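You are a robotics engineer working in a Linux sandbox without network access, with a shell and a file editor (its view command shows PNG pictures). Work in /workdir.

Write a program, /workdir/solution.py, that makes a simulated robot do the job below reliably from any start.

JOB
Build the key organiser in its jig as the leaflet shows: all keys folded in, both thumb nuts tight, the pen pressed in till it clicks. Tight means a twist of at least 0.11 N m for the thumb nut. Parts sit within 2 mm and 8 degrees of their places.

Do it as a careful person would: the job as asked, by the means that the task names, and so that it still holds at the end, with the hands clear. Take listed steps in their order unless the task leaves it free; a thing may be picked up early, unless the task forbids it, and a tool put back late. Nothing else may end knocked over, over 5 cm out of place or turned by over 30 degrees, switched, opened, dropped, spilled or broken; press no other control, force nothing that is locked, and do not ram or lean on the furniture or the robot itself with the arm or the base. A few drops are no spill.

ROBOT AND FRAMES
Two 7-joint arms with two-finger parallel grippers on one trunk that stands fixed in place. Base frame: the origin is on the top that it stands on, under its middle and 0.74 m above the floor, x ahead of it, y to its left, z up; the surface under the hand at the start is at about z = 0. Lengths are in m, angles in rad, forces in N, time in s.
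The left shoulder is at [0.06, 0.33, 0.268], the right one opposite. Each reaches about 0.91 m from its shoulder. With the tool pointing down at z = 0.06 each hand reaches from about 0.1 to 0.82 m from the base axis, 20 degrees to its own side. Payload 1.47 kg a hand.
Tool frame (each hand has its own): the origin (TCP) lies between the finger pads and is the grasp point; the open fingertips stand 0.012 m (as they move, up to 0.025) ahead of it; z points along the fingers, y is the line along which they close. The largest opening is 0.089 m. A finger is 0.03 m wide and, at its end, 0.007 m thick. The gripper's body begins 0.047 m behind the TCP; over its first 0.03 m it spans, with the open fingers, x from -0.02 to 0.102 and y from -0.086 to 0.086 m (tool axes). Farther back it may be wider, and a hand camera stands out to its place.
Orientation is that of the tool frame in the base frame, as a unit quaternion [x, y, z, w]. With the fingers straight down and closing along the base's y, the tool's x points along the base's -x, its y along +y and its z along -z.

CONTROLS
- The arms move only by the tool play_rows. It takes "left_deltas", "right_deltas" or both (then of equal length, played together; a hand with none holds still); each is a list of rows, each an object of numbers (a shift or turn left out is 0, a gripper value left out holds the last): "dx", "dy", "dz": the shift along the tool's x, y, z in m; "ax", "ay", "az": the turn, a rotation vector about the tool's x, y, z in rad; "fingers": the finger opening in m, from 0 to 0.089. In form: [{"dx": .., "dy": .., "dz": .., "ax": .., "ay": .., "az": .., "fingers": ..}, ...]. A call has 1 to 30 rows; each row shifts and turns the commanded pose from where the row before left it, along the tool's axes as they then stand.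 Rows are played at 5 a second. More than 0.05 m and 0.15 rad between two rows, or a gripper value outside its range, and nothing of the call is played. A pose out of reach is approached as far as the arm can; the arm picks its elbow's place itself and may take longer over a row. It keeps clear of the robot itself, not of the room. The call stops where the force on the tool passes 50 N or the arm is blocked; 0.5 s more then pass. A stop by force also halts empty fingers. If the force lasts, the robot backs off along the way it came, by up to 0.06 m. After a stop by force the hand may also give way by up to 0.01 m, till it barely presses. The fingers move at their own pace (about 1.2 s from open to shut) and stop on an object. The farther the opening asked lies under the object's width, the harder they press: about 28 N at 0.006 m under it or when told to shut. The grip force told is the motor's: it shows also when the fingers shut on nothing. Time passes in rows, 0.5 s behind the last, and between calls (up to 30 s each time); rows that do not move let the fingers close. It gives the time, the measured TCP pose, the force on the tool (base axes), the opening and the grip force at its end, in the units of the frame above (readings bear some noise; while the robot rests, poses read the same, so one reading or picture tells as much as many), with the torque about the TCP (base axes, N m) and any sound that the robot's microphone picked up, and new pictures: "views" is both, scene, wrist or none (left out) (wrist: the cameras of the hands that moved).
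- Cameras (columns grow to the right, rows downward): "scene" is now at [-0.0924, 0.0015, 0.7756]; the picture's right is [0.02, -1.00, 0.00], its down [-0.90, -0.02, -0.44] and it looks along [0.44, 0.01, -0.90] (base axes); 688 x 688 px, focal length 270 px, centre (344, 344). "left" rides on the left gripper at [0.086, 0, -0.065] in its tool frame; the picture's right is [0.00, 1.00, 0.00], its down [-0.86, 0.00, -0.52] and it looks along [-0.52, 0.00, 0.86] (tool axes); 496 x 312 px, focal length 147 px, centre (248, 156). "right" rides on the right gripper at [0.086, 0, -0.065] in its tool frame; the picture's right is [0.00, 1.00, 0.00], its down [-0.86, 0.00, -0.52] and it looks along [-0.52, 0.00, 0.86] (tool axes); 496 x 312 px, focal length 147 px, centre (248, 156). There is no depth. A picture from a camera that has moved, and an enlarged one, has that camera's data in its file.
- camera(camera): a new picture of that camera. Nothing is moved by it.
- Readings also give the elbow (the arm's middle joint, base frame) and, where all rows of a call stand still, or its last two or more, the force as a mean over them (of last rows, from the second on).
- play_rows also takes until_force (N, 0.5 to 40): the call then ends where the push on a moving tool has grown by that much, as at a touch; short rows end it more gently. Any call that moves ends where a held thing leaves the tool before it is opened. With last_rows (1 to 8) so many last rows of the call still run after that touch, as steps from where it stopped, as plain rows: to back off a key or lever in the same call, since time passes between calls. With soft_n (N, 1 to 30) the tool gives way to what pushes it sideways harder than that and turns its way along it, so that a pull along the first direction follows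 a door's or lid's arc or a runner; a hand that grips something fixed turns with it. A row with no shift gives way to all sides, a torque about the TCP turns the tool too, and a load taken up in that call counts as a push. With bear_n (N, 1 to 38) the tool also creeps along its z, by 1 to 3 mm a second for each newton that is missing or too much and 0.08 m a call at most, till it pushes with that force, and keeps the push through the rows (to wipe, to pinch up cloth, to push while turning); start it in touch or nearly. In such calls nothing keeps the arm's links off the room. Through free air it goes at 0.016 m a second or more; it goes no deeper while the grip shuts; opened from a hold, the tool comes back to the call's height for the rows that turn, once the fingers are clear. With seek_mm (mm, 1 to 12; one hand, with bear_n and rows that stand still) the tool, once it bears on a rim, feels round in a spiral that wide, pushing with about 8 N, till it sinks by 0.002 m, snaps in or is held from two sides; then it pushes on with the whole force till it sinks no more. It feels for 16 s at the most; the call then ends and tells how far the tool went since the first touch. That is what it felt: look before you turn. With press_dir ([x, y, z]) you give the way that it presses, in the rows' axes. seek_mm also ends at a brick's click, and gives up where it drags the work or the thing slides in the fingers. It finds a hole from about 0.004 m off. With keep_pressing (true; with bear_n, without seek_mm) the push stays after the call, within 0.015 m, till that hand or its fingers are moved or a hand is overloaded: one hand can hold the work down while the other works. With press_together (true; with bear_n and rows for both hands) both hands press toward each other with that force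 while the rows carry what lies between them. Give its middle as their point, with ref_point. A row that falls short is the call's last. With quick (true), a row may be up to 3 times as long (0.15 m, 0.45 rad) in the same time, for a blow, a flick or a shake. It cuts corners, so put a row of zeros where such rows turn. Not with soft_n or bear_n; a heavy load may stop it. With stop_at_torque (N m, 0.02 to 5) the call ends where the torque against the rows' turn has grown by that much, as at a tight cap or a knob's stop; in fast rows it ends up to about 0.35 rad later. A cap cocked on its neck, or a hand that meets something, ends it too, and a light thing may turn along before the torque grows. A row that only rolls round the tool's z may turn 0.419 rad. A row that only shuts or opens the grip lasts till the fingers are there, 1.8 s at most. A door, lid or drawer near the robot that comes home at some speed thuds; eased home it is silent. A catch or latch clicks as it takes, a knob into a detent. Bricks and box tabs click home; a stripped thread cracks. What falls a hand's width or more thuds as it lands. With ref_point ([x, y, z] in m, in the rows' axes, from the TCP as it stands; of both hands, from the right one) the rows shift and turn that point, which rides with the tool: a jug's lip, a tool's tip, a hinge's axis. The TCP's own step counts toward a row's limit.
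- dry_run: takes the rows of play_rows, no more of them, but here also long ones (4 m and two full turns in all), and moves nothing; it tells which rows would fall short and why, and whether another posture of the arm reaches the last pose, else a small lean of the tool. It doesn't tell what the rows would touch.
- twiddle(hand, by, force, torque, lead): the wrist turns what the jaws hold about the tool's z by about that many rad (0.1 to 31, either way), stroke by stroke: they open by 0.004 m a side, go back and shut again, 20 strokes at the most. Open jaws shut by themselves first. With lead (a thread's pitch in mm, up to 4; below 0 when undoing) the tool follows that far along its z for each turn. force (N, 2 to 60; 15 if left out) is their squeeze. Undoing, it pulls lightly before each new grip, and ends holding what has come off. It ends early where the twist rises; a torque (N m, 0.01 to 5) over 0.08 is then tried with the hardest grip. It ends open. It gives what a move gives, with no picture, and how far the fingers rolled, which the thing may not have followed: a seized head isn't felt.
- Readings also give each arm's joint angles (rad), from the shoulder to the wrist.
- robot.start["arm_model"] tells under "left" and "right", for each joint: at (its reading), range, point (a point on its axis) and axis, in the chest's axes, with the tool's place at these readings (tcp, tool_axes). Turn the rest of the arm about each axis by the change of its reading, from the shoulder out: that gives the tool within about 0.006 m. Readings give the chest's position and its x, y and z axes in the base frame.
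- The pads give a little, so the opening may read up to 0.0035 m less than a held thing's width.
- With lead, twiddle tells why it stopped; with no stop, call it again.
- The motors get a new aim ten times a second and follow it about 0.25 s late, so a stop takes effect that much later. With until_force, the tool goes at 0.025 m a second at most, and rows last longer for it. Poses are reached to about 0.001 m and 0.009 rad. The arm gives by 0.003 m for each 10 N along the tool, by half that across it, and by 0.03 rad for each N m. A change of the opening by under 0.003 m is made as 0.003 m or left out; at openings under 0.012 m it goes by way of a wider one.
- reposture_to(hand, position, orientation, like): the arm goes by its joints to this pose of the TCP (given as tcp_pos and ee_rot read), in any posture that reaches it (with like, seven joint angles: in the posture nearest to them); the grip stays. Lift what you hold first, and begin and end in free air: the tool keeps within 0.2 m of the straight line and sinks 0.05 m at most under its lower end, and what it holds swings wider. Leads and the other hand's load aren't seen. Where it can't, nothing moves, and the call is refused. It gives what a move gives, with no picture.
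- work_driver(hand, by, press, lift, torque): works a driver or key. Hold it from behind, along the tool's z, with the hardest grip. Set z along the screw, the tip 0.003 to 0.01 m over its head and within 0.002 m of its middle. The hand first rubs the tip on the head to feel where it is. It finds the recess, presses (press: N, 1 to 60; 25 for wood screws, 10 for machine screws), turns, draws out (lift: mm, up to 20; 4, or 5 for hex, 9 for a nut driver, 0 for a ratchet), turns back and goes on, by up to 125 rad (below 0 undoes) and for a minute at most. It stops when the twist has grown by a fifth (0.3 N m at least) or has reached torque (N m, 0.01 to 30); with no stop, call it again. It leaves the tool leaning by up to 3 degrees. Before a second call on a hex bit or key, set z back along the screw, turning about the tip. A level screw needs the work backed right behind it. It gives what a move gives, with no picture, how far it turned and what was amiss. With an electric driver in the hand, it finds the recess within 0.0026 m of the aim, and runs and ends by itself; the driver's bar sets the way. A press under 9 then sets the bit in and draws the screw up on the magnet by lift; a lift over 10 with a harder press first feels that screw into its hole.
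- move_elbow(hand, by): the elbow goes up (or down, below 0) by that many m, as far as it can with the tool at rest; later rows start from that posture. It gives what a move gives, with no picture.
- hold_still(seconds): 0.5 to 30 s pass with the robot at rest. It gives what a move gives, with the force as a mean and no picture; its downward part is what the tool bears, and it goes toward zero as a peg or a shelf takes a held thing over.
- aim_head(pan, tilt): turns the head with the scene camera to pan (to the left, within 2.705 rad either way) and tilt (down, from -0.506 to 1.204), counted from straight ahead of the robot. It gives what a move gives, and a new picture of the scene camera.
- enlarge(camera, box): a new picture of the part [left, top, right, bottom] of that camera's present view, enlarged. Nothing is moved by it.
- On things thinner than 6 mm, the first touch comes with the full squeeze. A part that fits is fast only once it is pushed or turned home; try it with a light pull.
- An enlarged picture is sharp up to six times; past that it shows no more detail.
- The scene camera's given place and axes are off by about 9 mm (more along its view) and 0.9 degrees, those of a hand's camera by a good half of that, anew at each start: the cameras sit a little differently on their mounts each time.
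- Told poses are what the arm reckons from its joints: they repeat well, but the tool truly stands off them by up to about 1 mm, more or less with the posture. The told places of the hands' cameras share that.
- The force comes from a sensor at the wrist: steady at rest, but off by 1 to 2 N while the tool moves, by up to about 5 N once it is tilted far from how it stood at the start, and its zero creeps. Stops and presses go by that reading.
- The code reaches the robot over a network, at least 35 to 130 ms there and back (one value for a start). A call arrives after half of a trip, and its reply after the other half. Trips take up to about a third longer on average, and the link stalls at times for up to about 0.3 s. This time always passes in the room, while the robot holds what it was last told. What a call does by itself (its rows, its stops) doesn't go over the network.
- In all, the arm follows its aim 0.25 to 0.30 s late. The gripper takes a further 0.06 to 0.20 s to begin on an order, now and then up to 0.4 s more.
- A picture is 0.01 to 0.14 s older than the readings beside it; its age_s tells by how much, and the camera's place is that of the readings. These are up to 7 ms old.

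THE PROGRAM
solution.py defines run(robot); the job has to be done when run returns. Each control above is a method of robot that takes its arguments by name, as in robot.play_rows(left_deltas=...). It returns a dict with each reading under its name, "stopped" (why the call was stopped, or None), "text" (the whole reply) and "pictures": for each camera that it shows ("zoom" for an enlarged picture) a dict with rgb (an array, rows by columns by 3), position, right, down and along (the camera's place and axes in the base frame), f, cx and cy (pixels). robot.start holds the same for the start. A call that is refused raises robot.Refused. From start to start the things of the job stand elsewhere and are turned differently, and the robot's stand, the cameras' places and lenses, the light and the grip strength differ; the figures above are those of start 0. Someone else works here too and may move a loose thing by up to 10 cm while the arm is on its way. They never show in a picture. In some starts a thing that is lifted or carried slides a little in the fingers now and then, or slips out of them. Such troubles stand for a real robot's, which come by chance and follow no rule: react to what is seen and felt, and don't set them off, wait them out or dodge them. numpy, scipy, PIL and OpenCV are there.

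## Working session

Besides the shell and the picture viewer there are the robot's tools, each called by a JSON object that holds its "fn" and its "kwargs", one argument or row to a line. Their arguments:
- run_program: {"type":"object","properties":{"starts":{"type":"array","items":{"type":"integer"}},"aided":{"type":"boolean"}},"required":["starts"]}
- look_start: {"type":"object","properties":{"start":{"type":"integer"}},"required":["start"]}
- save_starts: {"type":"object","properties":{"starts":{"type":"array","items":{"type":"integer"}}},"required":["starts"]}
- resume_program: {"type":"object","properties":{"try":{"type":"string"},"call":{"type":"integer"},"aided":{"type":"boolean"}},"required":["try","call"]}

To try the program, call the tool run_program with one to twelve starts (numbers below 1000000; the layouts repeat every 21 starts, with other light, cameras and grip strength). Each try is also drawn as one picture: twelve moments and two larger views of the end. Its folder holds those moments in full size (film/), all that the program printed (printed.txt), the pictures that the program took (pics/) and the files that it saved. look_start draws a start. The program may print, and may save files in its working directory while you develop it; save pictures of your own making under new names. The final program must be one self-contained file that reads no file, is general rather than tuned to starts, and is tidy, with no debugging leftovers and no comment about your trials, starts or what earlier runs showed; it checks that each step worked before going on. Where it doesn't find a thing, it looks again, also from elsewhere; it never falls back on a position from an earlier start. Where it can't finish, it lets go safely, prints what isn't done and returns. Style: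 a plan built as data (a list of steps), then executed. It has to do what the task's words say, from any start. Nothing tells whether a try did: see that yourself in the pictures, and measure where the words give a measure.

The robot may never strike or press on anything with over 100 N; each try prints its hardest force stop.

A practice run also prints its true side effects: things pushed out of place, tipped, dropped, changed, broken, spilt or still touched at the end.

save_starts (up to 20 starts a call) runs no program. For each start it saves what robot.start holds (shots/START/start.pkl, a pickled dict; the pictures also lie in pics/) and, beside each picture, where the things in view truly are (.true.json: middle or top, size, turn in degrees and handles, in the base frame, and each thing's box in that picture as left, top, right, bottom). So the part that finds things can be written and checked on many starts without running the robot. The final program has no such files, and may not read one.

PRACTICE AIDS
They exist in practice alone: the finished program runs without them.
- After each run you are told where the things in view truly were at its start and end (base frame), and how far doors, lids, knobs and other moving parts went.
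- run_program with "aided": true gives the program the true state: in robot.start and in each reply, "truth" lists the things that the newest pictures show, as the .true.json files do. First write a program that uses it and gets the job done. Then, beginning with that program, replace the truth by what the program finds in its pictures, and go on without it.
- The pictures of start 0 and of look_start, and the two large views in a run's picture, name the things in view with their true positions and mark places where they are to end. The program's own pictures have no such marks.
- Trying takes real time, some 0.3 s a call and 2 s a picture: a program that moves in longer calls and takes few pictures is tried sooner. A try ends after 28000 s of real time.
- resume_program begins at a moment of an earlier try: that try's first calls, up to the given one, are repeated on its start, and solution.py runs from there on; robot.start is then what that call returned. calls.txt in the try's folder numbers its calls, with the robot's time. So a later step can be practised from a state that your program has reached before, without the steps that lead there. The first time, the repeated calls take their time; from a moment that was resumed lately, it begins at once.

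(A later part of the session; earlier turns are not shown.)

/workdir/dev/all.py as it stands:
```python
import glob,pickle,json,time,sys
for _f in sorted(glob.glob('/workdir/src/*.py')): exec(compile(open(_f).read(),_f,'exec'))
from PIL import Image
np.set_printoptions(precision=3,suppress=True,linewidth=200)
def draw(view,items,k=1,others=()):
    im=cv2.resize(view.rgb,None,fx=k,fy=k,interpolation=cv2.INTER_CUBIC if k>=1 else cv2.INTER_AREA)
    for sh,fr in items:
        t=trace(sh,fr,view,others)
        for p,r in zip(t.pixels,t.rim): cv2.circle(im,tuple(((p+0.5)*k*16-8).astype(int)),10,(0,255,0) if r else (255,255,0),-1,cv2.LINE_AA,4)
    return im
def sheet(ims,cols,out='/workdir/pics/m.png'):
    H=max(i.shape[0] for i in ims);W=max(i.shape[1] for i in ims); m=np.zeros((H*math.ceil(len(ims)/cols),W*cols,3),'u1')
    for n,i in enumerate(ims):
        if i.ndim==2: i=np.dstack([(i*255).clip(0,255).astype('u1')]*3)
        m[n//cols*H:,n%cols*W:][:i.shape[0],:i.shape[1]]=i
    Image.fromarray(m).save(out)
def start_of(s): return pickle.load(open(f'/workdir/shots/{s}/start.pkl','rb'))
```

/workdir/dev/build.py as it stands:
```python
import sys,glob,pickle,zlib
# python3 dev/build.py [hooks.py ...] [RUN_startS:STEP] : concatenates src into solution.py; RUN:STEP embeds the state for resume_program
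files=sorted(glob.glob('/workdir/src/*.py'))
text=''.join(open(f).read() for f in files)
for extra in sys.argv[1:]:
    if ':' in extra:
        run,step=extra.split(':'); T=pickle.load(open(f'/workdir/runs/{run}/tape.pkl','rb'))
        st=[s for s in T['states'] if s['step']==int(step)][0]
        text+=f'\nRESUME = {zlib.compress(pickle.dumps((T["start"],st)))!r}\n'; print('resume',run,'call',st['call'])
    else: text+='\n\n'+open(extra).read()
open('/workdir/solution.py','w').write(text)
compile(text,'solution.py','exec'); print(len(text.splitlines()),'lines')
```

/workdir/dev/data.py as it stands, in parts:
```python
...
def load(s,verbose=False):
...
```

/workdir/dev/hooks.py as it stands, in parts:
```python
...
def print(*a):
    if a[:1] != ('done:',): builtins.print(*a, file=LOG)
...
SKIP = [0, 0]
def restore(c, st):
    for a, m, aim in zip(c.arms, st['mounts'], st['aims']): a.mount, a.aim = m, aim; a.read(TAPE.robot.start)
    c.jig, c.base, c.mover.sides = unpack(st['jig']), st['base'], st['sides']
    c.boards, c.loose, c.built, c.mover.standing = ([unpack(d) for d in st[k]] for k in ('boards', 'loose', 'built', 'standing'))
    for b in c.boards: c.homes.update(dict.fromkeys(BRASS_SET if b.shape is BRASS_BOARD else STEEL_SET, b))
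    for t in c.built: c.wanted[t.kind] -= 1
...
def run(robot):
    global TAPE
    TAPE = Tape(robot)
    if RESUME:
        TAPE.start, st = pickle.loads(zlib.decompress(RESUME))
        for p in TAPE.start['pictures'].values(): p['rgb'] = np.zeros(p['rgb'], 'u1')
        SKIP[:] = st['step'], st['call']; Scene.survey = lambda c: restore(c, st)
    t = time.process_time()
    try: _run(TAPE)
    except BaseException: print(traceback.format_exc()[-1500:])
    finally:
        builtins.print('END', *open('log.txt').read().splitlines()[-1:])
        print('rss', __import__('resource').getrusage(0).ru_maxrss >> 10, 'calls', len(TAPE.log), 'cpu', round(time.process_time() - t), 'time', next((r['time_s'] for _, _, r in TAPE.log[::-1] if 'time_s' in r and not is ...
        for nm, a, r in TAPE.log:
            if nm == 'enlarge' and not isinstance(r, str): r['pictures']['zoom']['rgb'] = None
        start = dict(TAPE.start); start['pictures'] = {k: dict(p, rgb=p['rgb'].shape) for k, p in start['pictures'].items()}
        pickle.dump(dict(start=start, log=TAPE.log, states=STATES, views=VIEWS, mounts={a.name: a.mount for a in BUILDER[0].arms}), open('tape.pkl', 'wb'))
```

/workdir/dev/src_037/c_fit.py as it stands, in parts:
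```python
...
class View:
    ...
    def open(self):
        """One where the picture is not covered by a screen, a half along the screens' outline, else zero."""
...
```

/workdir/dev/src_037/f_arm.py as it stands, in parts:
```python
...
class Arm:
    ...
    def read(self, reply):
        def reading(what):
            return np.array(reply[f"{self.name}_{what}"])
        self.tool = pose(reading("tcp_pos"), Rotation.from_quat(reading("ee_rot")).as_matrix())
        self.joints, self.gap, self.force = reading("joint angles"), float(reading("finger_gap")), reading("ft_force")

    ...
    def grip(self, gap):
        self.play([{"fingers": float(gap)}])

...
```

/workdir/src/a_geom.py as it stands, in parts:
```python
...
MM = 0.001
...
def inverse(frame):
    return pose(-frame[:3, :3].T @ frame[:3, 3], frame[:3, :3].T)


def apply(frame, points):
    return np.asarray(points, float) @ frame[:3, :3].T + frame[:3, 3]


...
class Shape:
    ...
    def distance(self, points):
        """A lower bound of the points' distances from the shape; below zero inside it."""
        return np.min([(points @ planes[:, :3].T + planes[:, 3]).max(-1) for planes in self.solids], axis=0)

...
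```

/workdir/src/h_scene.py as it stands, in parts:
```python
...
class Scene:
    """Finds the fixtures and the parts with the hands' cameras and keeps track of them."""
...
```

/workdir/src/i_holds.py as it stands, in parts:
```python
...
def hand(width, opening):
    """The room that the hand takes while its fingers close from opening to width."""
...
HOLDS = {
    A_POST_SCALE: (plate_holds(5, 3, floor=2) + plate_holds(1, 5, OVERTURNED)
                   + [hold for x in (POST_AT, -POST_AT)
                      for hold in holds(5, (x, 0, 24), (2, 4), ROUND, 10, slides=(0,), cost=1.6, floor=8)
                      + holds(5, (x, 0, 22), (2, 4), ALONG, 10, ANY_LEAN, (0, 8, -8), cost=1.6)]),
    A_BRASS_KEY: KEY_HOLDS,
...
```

```bash
cd /workdir; cat dev/tape.py; cat dev/pics_at.py; cat dev/inject.py; ls runs/042_start62/pics | head -30; ls runs/042_start62/pics | wc -l
```

```text
exec(open('/workdir/dev/all.py').read())
def tape(r):
    d=sorted(glob.glob(f"/workdir/runs/{r}*/tape.pkl"),key=len)[0]; T=pickle.load(open(d,'rb')); E=[r for nm,a,r in T['log'] if nm=='enlarge']
    for r,f in zip(E,sorted(glob.glob(d[:-8]+'pics/*zoom.png'),key=lambda f:int(f.split('/')[-1].split('_')[0]))[-len(E):]): r['pictures']['zoom']['file']=f
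    return T
def show(T,a,b,h=None,n=260):
    for i in range(a-1,min(b,len(T['log']))):
        nm,ar,r=T['log'][i]
        if isinstance(r,str): print(i+1,nm,'REFUSED',r[:n]); continue
        if nm in('enlarge','dry_run'): continue
        k=h or ('left' if 'left_deltas' in ar or ar.get('hand')=='left' else 'right')
        rows=ar.get(k+'_deltas',[])
        print(i+1,nm,k[0],len(rows),{a:b for a,b in ar.items() if 'deltas' not in a and a not in('hand','position','orientation','like')},r['time_s'],np.array(r[k+'_tcp_pos'])*1000,'F',r[k+'_ft_force'],'T',r[k+'_ft_torque'],'g',round(r[k+'_finger_gap']*1000,1),(r['stopped'] or '')[:n])
def pics(T,idx,k=1): return [cv2.resize(T['log'][i-1][2]['pictures']['zoom']['rgb'],None,fx=k,fy=k,interpolation=cv2.INTER_AREA) for i in idx]
def aims(T):
    """yields call number, hand, rows, args, aim, tool, reply"""
    aim={}; last={}
    for i,(nm,ar,r) in enumerate(T['log']):
        if isinstance(r,str) or nm in('enlarge','dry_run'): continue
        for k in ('left','right'):
            tool=pose(r[k+'_tcp_pos'],Rotation.from_quat(r[k+'_ee_rot']).as_matrix())
            if nm=='reposture_to' and ar['hand']==k: aim[k]=pose(ar['position'],Rotation.from_quat(ar['orientation']).as_matrix())
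            elif k+'_deltas' in ar and k in aim:
                for row in ar[k+'_deltas']: aim[k]=aim[k]@pose([row.get(c,0) for c in('dx','dy','dz')],turn([row.get(c,0) for c in('ax','ay','az')],1))
            else: continue
            yield i+1,k,nm,ar,aim[k],tool,r
            if r['stopped']: aim[k]=tool
def snap_at(T,n):
    """the joined picture whose last tile is call n"""
    log=T['log']; i=n-1; idx=[]
    while log[i][0]=='enlarge': idx.insert(0,i); i-=1
    boxes=np.array([log[i][1]['box'] for i in idx]); cols=len(set(boxes[:,0]))
    ims=[np.array(Image.open(log[i][2]['pictures']['zoom']['file']).convert('RGB')) for i in idx]
    return np.vstack([np.hstack(ims[k:k+cols]) for k in range(0,len(ims),cols)])
def fit(im,w=620): return cv2.resize(im,None,fx=w/im.shape[1],fy=w/im.shape[1],interpolation=cv2.INTER_AREA)
KINDS={k.name:k for k in (A_LEAFLET,A_BOARD,A_JIG)+BRASS_SET+STEEL_SET}
U6=np.array([MM]*3+[DEG]*3)
def views_of_run(r):
    V=pickle.load(open(f'/workdir/runs/{r}/views.pkl','rb'))
    for e in V:
        v=View(e['rgb'],e['camera'],e['focal'],e['centre'],[(s,e['tool']) for s in (fingers(e['gap']),linkage(e['gap']),PALM)]); v.tool=e['tool']; e['view']=v
    return V
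def mkview(T,e):
    v=View(snap_at(T,e['call']),e['tool']@T['mounts'][e['arm']],e['focal'],e['centre'],[(s,e['tool']) for s in (fingers(e['gap']),linkage(e['gap']),PALM)]); v.tool=e['tool']; return v
def crop(view,items,k=2,m=30,others=()):
    p=view.project(np.vstack([apply(f,s.points) for s,f in items[:1]]))[0]; a=((p.min(0)-m).clip(0)*k).astype(int); b=((p.max(0)+m)*k).astype(int)
    return draw(view,items,k,others)[a[1]:b[1],a[0]:b[0]]
# python3 dev/pics_at.py RUN_startS call call ... : the joined pictures that begin at or after these calls
import sys,glob,json,cv2,numpy as np
from PIL import Image
d='/workdir/runs/'+sys.argv[1]; names=[l.split()[3] for l in open(d+'/calls.txt')]
files=sorted(glob.glob(d+'/pics/*zoom.png'),key=lambda f:int(f.split('/')[-1].split('_')[0])); at=[i for i,n in enumerate(names) if n=='enlarge']; files=dict(zip(at,files[-len(at):]))
ims=[]
for c in map(int,sys.argv[2:]):
    i=next(k for k in at if k>=c-1); g=[]
    while i<len(names) and names[i]=='enlarge': g.append(i); i+=1
    J=[json.load(open(files[k][:-3]+'json')) for k in g]; cols=len({round(j['cx']) for j in J}); t=[np.array(Image.open(files[k]).convert('RGB')) for k in g]
    im=np.vstack([np.hstack(t[k:k+cols]) for k in range(0,len(t),cols)]); s=min(500/im.shape[1],400/im.shape[0]); im=cv2.resize(im,None,fx=s,fy=s,interpolation=cv2.INTER_AREA)
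    im=np.pad(im,((0,402-im.shape[0]),(0,502-im.shape[1]),(0,0))); cv2.putText(im,str(g[0]+1),(3,18),0,.6,(255,255,0),2); ims.append(im); print(g[0]+1,np.round(J[0]['position'],3),np.round(J[0]['along'],2))
ims+=[0*ims[0]]*(-len(ims)%3); Image.fromarray(np.vstack([np.hstack(ims[k:k+3]) for k in range(0,len(ims),3)])).save('/workdir/pics/m.png')
# dev only: skews keys before they are checked
def key_truth():
    return [(e['name'][:12], e['yaw'], e['tilt'], round(e['centre'][2] * 1000, 1)) for e in TAPE.truth if 'key' in e['name'] and 'organ' not in e['name']]
def _sw(r, s, key, view):
    f = __import__('sys')._getframe(0)
    print(no(), 'swing', key.kind.name, f'{r / DEG:.1f} seat yaw {yaw_of(key.frame) / DEG:.1f}', f'like {likeness(key.kind, key.frame @ spun(Z, r), [view], s.screens(key)):.2f} at 0: {likeness(key.kind, key.frame, [view], s.screens(key)):.2f}', near_truth(Thing(key.kind, key.frame @ spun(Z, r))))
wrap(Scene, 'swing_of', _sw)
INJECT = globals().get('INJECT', True)
_fold = Builder.fold_in; DONE_INJ = set()
def fold_in(s, step):
    if INJECT and step.kind not in DONE_INJ:
        DONE_INJ.add(step.kind); dice = np.random.default_rng(int(abs(s.scene.jig.centre[1]) * 1e6) + len(DONE_INJ))
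        for key in [t for t in s.scene.built if t.kind is step.kind]:
            a = dice.choice([6, 9, 14, 25, 40]) * dice.choice([-1, 1]) * DEG; seat = key.seat
            print(no(), 'INJECT', round(a / DEG))
            key.seat = seat @ spun(Z, a); s.scene.put_base(s.scene.base)
            try: s.swing_in(key, -a)
            finally: key.seat = seat; s.scene.put_base(s.scene.base)
    return _fold(s, step)
PLAN = [st._replace(method=fold_in) if st.method is _fold else st for st in PLAN]
_mv = Arm.move
def _move(arm, *g, **o):
    if o.get('until_force') == 15: print(no(), f'arc from gap {arm.gap / MM:.1f} z {arm.tool[2, 3] / MM - fingertip(arm.gap) / MM:.1f} F', arm.force)
    r = _mv(arm, *g, **o)
    if o.get('until_force') == 15: print(no(), f'arc to gap {arm.gap / MM:.1f} F', arm.force, r)
    return r
Arm.move = _move
000_left.json
000_left.png
000_right.json
000_right.png
000_scene.json
000_scene.png
005_zoom.json
005_zoom.png
006_zoom.json
006_zoom.png
007_zoom.json
007_zoom.png
008_zoom.json
008_zoom.png
010_zoom.json
010_zoom.png
011_zoom.json
011_zoom.png
012_zoom.json
012_zoom.png
013_zoom.json
013_zoom.png
015_zoom.json
015_zoom.png
017_zoom.json
017_zoom.png
021_zoom.json
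021_zoom.png
022_zoom.json
022_zoom.png
446
```

```bash
cd /workdir; python3 - <<'E'
s=open('dev/build.py').read()
s=s.replace("""    if ':' in extra:""","""    if extra.startswith('FRESH='):
        st=pickle.load(open(f'/workdir/shots/{extra[6:]}/start.pkl','rb')); st.pop('truth',None)
        st['pictures']={k:dict(p,rgb=p['rgb'].shape) for k,p in st['pictures'].items()}
        text+=f'\\nRESUME = {zlib.compress(pickle.dumps((st,None)))!r}\\n'
    elif ':' in extra:""")
open('dev/build.py','w').write(s)
s=open('dev/hooks.py').read()
s=s.replace("""        SKIP[:] = st['step'], st['call']; Scene.survey = lambda c: restore(c, st)
""","""        if st: SKIP[:] = st['step'], st['call']; Scene.survey = lambda c: restore(c, st)
        else:
            _sv = Scene.survey
            def survey(c):
                for a in c.arms: a.read(robot.start); a.aim = a.tool
                for a in c.arms: a.grip(0.089)
                _sv(c)
            Scene.survey = survey
""")
open('dev/hooks.py','w').write(s)
E
cat > dev/short.py <<'E'
PLAN = PLAN[:5]
E
python3 dev/build.py dev/hooks.py dev/short.py FRESH=62
```

```text
2523 lines
```

{"fn": "resume_program", "kwargs": {
  "try": "042_start62",
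  "call": 48,
  "aided": true
}}

```text
start 62: the program ran to its end; ended at 876 s after 371 calls; force stops 2, the hardest at 50 N; side effects: none; picture: runs/044_start62/film.png
truly, at the start (base frame, m): key jig middle [0.224, -0.12, 0.009], turned 101.0 degrees; post scale middle [0.335, 0.319, 0.024], turned 44.0 degrees; brass door key middle [0.275, 0.268, 0.017], turned -95.0 degrees; brass door key middle [0.231, 0.274, 0.017], turned -97.0 degrees; steel door key middle [0.28, -0.282, 0.017], turned -90.0 degrees; steel door key middle [0.235, -0.282, 0.017], turned -90.0 degrees; liner plate middle [0.322, 0.235, 0.023], turned -97.0 degrees; spacer ring middle [0.266, 0.193, 0.018], turned -97.0 degrees; spacer ring middle [0.222, 0.199, 0.018], turned -97.0 degrees; pen scale middle [0.38, -0.31, 0.02], turned -90.0 degrees; thumb nut middle [0.319, -0.217, 0.008], turned -149.0 degrees; thumb nut middle [0.257, -0.402, 0.01], turned 154.0 degrees; mini pen middle [0.364, -0.417, 0.003], turned -173.0 degrees; key organiser leaflet middle [0.554, -0.018, 0.133], turned -91.0 degrees; key organiser parts board middle [0.31, -0.31, 0.008], turned -90.0 degrees; key organiser parts board middle [0.302, 0.237, 0.009], turned -97.0 degrees
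truly, at the end (base frame, m): key jig middle [0.224, -0.12, 0.009], turned 101.0 degrees; post scale middle [0.392, 0.406, 0.008], turned 67.0 degrees; brass door key middle [0.274, 0.27, 0.017], turned -94.0 degrees; brass door key middle [0.231, 0.275, 0.017], turned -97.0 degrees; steel door key middle [0.28, -0.282, 0.017], turned -90.0 degrees; steel door key middle [0.235, -0.282, 0.017], turned -90.0 degrees; liner plate middle [0.345, 0.21, 0.009], turned -97.0 degrees; spacer ring middle [0.267, 0.194, 0.018], turned -97.0 degrees; spacer ring middle [0.222, 0.199, 0.018], turned -97.0 degrees; pen scale middle [0.38, -0.31, 0.02], turned -90.0 degrees; thumb nut middle [0.319, -0.217, 0.008], turned -149.0 degrees; thumb nut middle [0.257, -0.402, 0.01], turned 154.0 degrees; mini pen middle [0.364, -0.417, 0.003], turned -173.0 degrees; key organiser parts board middle [0.302, 0.238, 0.009], turned -97.0 degrees; key organiser parts board middle [0.31, -0.31, 0.008], turned -90.0 degrees; key organiser leaflet middle [0.554, -0.018, 0.133], turned -91.0 degrees
END NOT DONE: put the liner on the posts
```

```bash
cd /workdir; cat runs/044_start62/log.txt | cut -c1-220; 
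```

```text
 #18 fixtures ['jig 1.17 [223, -121, 9] t0', 'parts b 1.38 [300, 237, 4] t0', 'parts b 1.44 [309, -311, 4] t0', 'leaflet 1.04 [554, -18, 132] t0']
 #34 stock ['liner 2.50 [341, 212, 14] t22', 'brass k 2.49 [274, 268, 19] t0', 'brass k 2.49 [230, 274, 19] t0', 'post sc 2.26 [364, 266, 18] t109']
 #34 stock []
STEP 0
 #36 over left pass cost 4.5 w5 lean10 floor [ 0.21 -0.06  0.03  2.51 -0.17  0.81  2.19]
 #45 confirm left post sc 2.80 [364, 266, 18] t108 14 err [-0.13 -0.1   0.07] t108 y14.0
the left hand did not get to its goal: None
 #51 over right pass cost 4.3 w5 lean8 floor [ 1.02  0.83 -0.03  1.23  0.15  0.98 -0.89]
 #60 confirm right post sc 2.74 [363, 268, 18] t106 14 err [-2.25  0.77 -0.19] t106 y14.0
the right hand did not get to its goal: None
 #67 over left pass cost 4.5 w5 lean4 floor [ 0.15 -0.17 -0.03  2.66  0.11  0.62 -1.29]
 #75 confirm left post sc 2.51 [365, 266, 16] t116 14 err [ 0.07 -0.09 -0.86] t116 y14.0
the left hand did not get to its goal: None
 #82 over right pass cost 4.6 w5 lean6 floor [1.   0.89 0.01 1.12 0.09 1.07 2.31]
 #89 confirm right post sc 2.01 [376, 269, 17] t131 17 err [-0.63 -0.28  1.25] t130 y15.0
 #94 over left pass cost 4.5 w26 lean48 floor [-0.45 -0.42 -0.02  2.94  1.12  0.96 -0.86]
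 #103 confirm left post sc 2.66 [377, 268, 17] t124 16 err [-0.48 -0.75  1.28] t130 y15.0
 #105 over left pass cost 5.3 w5 lean26 floor [-0.16 -0.11  0.06  2.6   0.68  0.78  1.23]
 #114 confirm left post sc 2.76 [377, 267, 17] t123 15 err [ 0.02 -2.28  1.08] t130 y15.0
the left hand did not get to its goal: None
 #118 over left pass cost 5.4 w5 lean27 floor [ 0.   -0.09 -0.11  2.58  0.67  0.79 -1.91]
 #124 confirm left post sc 3.01 [378, 266, 16] t123 13 err [-0.36 -0.39 -0.4 ] t123 y13.0
the left hand did not get to its goal: None
 #131 over right pass cost 5.0 w5 lean4 floor [0.99 1.03 0.01 0.85 0.07 1.26 2.33]
 #138 confirm right post sc 2.25 [375, 289, 14] t119 -30 err [-3.15  0.06 -2.28] t124 y-30.0
 #143 over left pass cost 4.4 w5 lean4 floor [ 0.09 -0.38  0.    2.83 -0.02  0.76 -1.99]
 #150 confirm left post sc 2.39 [377, 289, 18] t124 -30 err [-0.81  0.07  2.44] t124 y-30.0
 #153 closed gap 4.4 bite 8.7 grip-plan [-0.74  0.02  0.86]
the fingers did not close on the post scale as they should
the fingers did not close on the post scale as they should
 #198 laid post sc 2.39 [401, 441, 15] t82
 #201 over left fit cost 3.7 w5 lean52 floor [-0.05  0.56 -0.    1.71 -0.15  1.76  2.31]
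 #208 confirm left post sc 1.91 [414, 432, 16] t103 57 err [ 3.63 -2.99  8.35] t113 y59.0
 #211 over left pass cost 4.4 w5 lean8  [-0.16 -0.03 -0.13  2.52 -0.22  0.6   2.46]
 #219 confirm left post sc 2.77 [410, 435, 8] t113 59 err [-0.4  -0.16  0.26] t113 y59.0
 #221 over left pass cost 4.4 w5 lean3 floor [-0.17 -0.17  0.01  2.65 -0.06  0.71  2.48]
 #229 confirm left post sc 2.76 [410, 435, 8] t113 59 err [-0.4  -0.13  0.25] t113 y59.0
 #231 over left pass cost 4.4 w5 lean3 floor [-0.26  0.03 -0.08  2.43 -0.06  0.71  2.31]
 #239 confirm left post sc 2.60 [410, 435, 8] t113 59 err [-0.32 -0.06  0.45] t113 y59.0
 #241 over left pass cost 4.4 w5 lean3 floor [-0.17 -0.17  0.    2.65 -0.05  0.71  2.48]
 #249 confirm left post sc 2.80 [410, 435, 8] t113 59 err [-0.26 -0.28  0.24] t113 y59.0
 #251 over left pass cost 4.4 w5 lean3 floor [-0.25  0.03 -0.09  2.43 -0.06  0.72  2.31]
 #259 confirm left post sc 2.46 [410, 435, 8] t113 59 err [-0.36 -0.16  0.46] t113 y59.0
the post scale looks different each time
 #262 over left pass cost 4.4 w5 lean3 floor [-0.28  0.03 -0.06  2.43 -0.07  0.72 -0.83]
 #269 confirm left post sc 2.15 [410, 435, 8] t113 59 err [-0.39 -0.31  0.26] t113 y59.0
 #271 over left pass cost 4.4 w5 lean3 floor [-0.19 -0.18  0.02  2.67 -0.04  0.69 -0.68]
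 #278 confirm left post sc 2.19 [411, 434, 10] t114 60 err [ 0.77 -1.07  1.78] t113 y59.0
  #279 play_rows stopped: stopped in row 2 (left hand): the force on the tool passed its limit at 50 N (the readings are from after the 
the left hand did not get to its goal: stopped in row 2 (left hand): the force on the tool passed its limit at 50 N (the readings are from after the stop); the commanded pose is now the measured one
 #282 over left pass cost 4.5 w5 lean7 floor [-0.26 -0.26  0.02  2.76  0.18  0.59  2.23]
 #290 confirm left post sc 2.83 [410, 435, 8] t113 59 err [-0.19 -0.3   0.12] t113 y59.0
 #292 over left pass cost 4.4 w5 lean3 floor [-0.24  0.03 -0.1   2.43 -0.05  0.71 -0.84]
 #299 confirm left post sc 2.17 [410, 434, 8] t113 58 err [-0.18 -0.64  0.34] t113 y59.0
  #300 play_rows stopped: stopped in row 2 (left hand): the force on the tool passed its limit at 50 N (the readings are from after the 
the left hand did not get to its goal: stopped in row 2 (left hand): the force on the tool passed its limit at 50 N (the readings are from after the stop); the commanded pose is now the measured one
 #303 over left pass cost 4.8 w5 lean17 floor [-0.38 -0.09 -0.08  2.61  0.5   0.52 -1.44]
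 #309 confirm left post sc 2.21 [409, 435, 9] t114 59 err [0.34 0.1  0.77] t113 y59.0
 #311 over left pass cost 4.4 w5 lean4 floor [-0.19 -0.16  0.03  2.63 -0.06  0.73  2.49]
 #319 confirm left post sc 2.03 [409, 435, 9] t113 59 err [-0.11 -0.19  0.85] t113 y59.0
 #321 over left pass cost 4.6 w5 lean17 floor [-0.43 -0.1  -0.02  2.63  0.5   0.5   1.72]
 #329 confirm left post sc 2.87 [409, 435, 8] t113 59 err [0.13 0.   0.29] t113 y59.0
the left hand did not get to its goal: None
 #334 over left pass cost 4.8 w5 lean17 floor [-0.4  -0.1  -0.07  2.62  0.53  0.51 -1.46]
the post scale is not where it was seen
 #348 stock ['post sc 2.17 [401, 407, 9] t110']
 #350 over left pass cost 4.5 w5 lean0 floor [-0.13 -0.22  0.03  2.71  0.01  0.66  2.63]
 #358 confirm left post sc 2.86 [400, 407, 8] t113 67 err [0.37 0.32 0.24] t113 y67.0
the left hand did not get to its goal: None
 #362 over left pass cost 4.4 w5 lean3 floor [-0.06 -0.19 -0.02  2.67 -0.04  0.72 -0.45]
the post scale is not where it was seen
NOT DONE: lay the post scale in the jig's pocket
NOT DONE: put a brass key on its post
NOT DONE: put a brass key on its post
NOT DONE: have both brass keys folded in
NOT DONE: put the liner on the posts
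rss 404 calls 371 cpu 443 time 876.2
```

```bash
cd /workdir; export OMP_NUM_THREADS=1; cat dev/all.py; cat > /tmp/s1.py <<'E'
exec(open('/workdir/dev/all.py').read())
for kind,hs in HOLDS.items():
    rows={}
    for h in hs:
        d=hand(h.width,h.opening).distance(apply(inverse(h.tool),kind.shape.edges[:,:3])).min()/MM
        rows.setdefault((round(h.width/MM,1),h.use),[]).append(d)
    for k,v in rows.items():
        v=np.array(v); print(kind.name,k,len(v),'fouling<-0.3:',(v<-0.3).sum(),'pct',np.percentile(v,(0,25,50,75,100)).round(1))
E
python3 /tmp/s1.py; grep -n "" runs/042_start62/calls.txt | sed -n 290,420p | grep -v "enlarge\|hold_still" | cut -d: -f2 | tr '\n' ';'; python3 dev/pics_at.py 042_start62 300 335 345 365 395 430 470 520 600
```

```text
import glob,pickle,json,time,sys
for _f in sorted(glob.glob('/workdir/src/*.py')): exec(compile(open(_f).read(),_f,'exec'))
from PIL import Image
np.set_printoptions(precision=3,suppress=True,linewidth=200)
def draw(view,items,k=1,others=()):
    im=cv2.resize(view.rgb,None,fx=k,fy=k,interpolation=cv2.INTER_CUBIC if k>=1 else cv2.INTER_AREA)
    for sh,fr in items:
        t=trace(sh,fr,view,others)
        for p,r in zip(t.pixels,t.rim): cv2.circle(im,tuple(((p+0.5)*k*16-8).astype(int)),10,(0,255,0) if r else (255,255,0),-1,cv2.LINE_AA,4)
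    return im
def sheet(ims,cols,out='/workdir/pics/m.png'):
    H=max(i.shape[0] for i in ims);W=max(i.shape[1] for i in ims); m=np.zeros((H*math.ceil(len(ims)/cols),W*cols,3),'u1')
    for n,i in enumerate(ims):
        if i.ndim==2: i=np.dstack([(i*255).clip(0,255).astype('u1')]*3)
        m[n//cols*H:,n%cols*W:][:i.shape[0],:i.shape[1]]=i
    Image.fromarray(m).save(out)
def start_of(s): return pickle.load(open(f'/workdir/shots/{s}/start.pkl','rb'))
post scale (26.0, 'goes to its place') 126 fouling<-0.3: 2 pct [-5.3  0.5  0.5  0.5  0.5]
post scale (26.0, 'is passed to the other hand') 294 fouling<-0.3: 0 pct [0.5 0.5 0.5 0.5 0.5]
post scale (5.0, 'goes to its place') 168 fouling<-0.3: 2 pct [-1.2  0.5  0.5  0.5  0.5]
post scale (5.0, 'is passed to the other hand') 432 fouling<-0.3: 284 pct [-6.3 -6.2 -4.1  0.5  0.5]
brass key (22.0, 'goes to its place') 102 fouling<-0.3: 0 pct [0.5 0.5 0.5 0.5 0.5]
brass key (7.8, 'goes to its place') 110 fouling<-0.3: 26 pct [-5.3  0.2  0.4  0.4  0.4]
brass key (22.0, 'is passed to the other hand') 154 fouling<-0.3: 0 pct [0.5 0.5 0.5 0.5 0.5]
brass key (7.8, 'is passed to the other hand') 154 fouling<-0.3: 54 pct [-6.4 -2.1  0.4  0.4  0.4]
brass key (54.8, 'goes to its place') 54 fouling<-0.3: 0 pct [0.4 0.4 0.4 0.4 0.4]
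steel key (22.0, 'goes to its place') 102 fouling<-0.3: 0 pct [0.5 0.5 0.5 0.5 0.5]
steel key (7.8, 'goes to its place') 110 fouling<-0.3: 26 pct [-5.3  0.2  0.4  0.4  0.4]
steel key (22.0, 'is passed to the other hand') 154 fouling<-0.3: 0 pct [0.5 0.5 0.5 0.5 0.5]
steel key (7.8, 'is passed to the other hand') 154 fouling<-0.3: 54 pct [-6.4 -2.1  0.4  0.4  0.4]
steel key (54.8, 'goes to its place') 54 fouling<-0.3: 0 pct [0.4 0.4 0.4 0.4 0.4]
liner (26.0, 'goes to its place') 210 fouling<-0.3: 0 pct [0.5 0.5 0.5 0.5 0.5]
spacer ring (18.0, 'goes to its place') 492 fouling<-0.3: 0 pct [0.6 0.6 0.6 0.6 0.7]
pen scale (26.0, 'goes to its place') 238 fouling<-0.3: 0 pct [0.5 0.5 0.5 0.5 0.5]
pen scale (26.0, 'is passed to the other hand') 294 fouling<-0.3: 0 pct [0.5 0.5 0.5 0.5 0.5]
pen scale (8.0, 'is passed to the other hand') 308 fouling<-0.3: 0 pct [0.5 0.5 0.5 0.5 0.5]
thumb nut (19.6, 'goes to its place') 12 fouling<-0.3: 0 pct [0.5 0.5 0.5 0.5 0.5]
thumb nut (19.6, 'is laid down elsewhere') 2160 fouling<-0.3: 0 pct [0.5 0.5 0.5 0.5 0.5]
thumb nut (12.0, 'is laid down elsewhere') 28 fouling<-0.3: 0 pct [0.5 0.5 0.5 0.5 0.5]
pen (6.0, 'goes to its place') 22 fouling<-0.3: 0 pct [0.5 0.5 0.5 0.5 0.5]
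pen (62.0, 'is passed to the other hand') 792 fouling<-0.3: 792 pct [-2. -2. -2. -2. -2.]
290 489.4 s play_rows;291 490.6 s play_rows;295 495.8 s reposture_to;296 498.8 s reposture_to;302 507.3 s reposture_to;303 507.4 s dry_run;304 509.6 s play_rows;310 512.3 s play_rows;316 514.9 s play_rows;317 520.7 s play_rows;318 522.3 s play_rows;319 524.5 s play_rows;320 526.9 s play_rows;321 527.8 s play_rows;322 528.9 s play_rows;323 530.3 s reposture_to;327 534.2 s reposture_to;328 536.6 s reposture_to;329 539.7 s reposture_to;333 552.0 s reposture_to;334 554.8 s reposture_to;335 554.9 s dry_run;336 556.1 s play_rows;340 558.5 s play_rows;344 560.9 s play_rows;345 566.6 s play_rows;346 567.8 s play_rows;347 568.7 s play_rows;348 569.9 s play_rows;349 571.3 s reposture_to;353 575.0 s reposture_to;354 577.2 s reposture_to;358 590.5 s reposture_to;359 592.3 s reposture_to;360 592.4 s dry_run;364 594.8 s play_rows;368 597.3 s play_rows;369 602.2 s play_rows;370 603.5 s play_rows;371 604.3 s play_rows;372 605.4 s play_rows;373 607.2 s reposture_to;377 610.2 s reposture_to;378 614.2 s reposture_to;382 628.6 s reposture_to;383 628.8 s dry_run;384 630.2 s play_rows;388 632.6 s play_rows;392 635.0 s play_rows;393 640.7 s play_rows;394 641.9 s play_rows;395 642.8 s play_rows;396 644.6 s play_rows;397 647.2 s reposture_to;398 648.8 s reposture_to;402 652.7 s reposture_to;403 655.5 s reposture_to;404 658.1 s reposture_to;408 670.0 s reposture_to;409 670.1 s dry_run;413 672.5 s play_rows;417 674.9 s play_rows;418 679.5 s play_rows;419 680.7 s play_rows;420 681.6 s play_rows;300 [ 0.138 -0.12   0.175] [ 0.51  0.   -0.86]
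338 [0.331 0.105 0.12 ] [ 0.1   0.83 -0.54]
351 [0.347 0.13  0.3  ] [ 0.    0.52 -0.85]
366 [0.387 0.337 0.117] [-0.11 -0.91 -0.39]
400 [0.442 0.228 0.3  ] [-0.52  0.   -0.85]
430 [0.249 0.229 0.3  ] [ 0.51 -0.   -0.86]
470 [0.36  0.347 0.138] [-0.09 -0.72 -0.69]
520 [0.348 0.131 0.3  ] [-0.    0.52 -0.86]
603 [0.394 0.144 0.3  ] [-0.26  0.45 -0.85]
```

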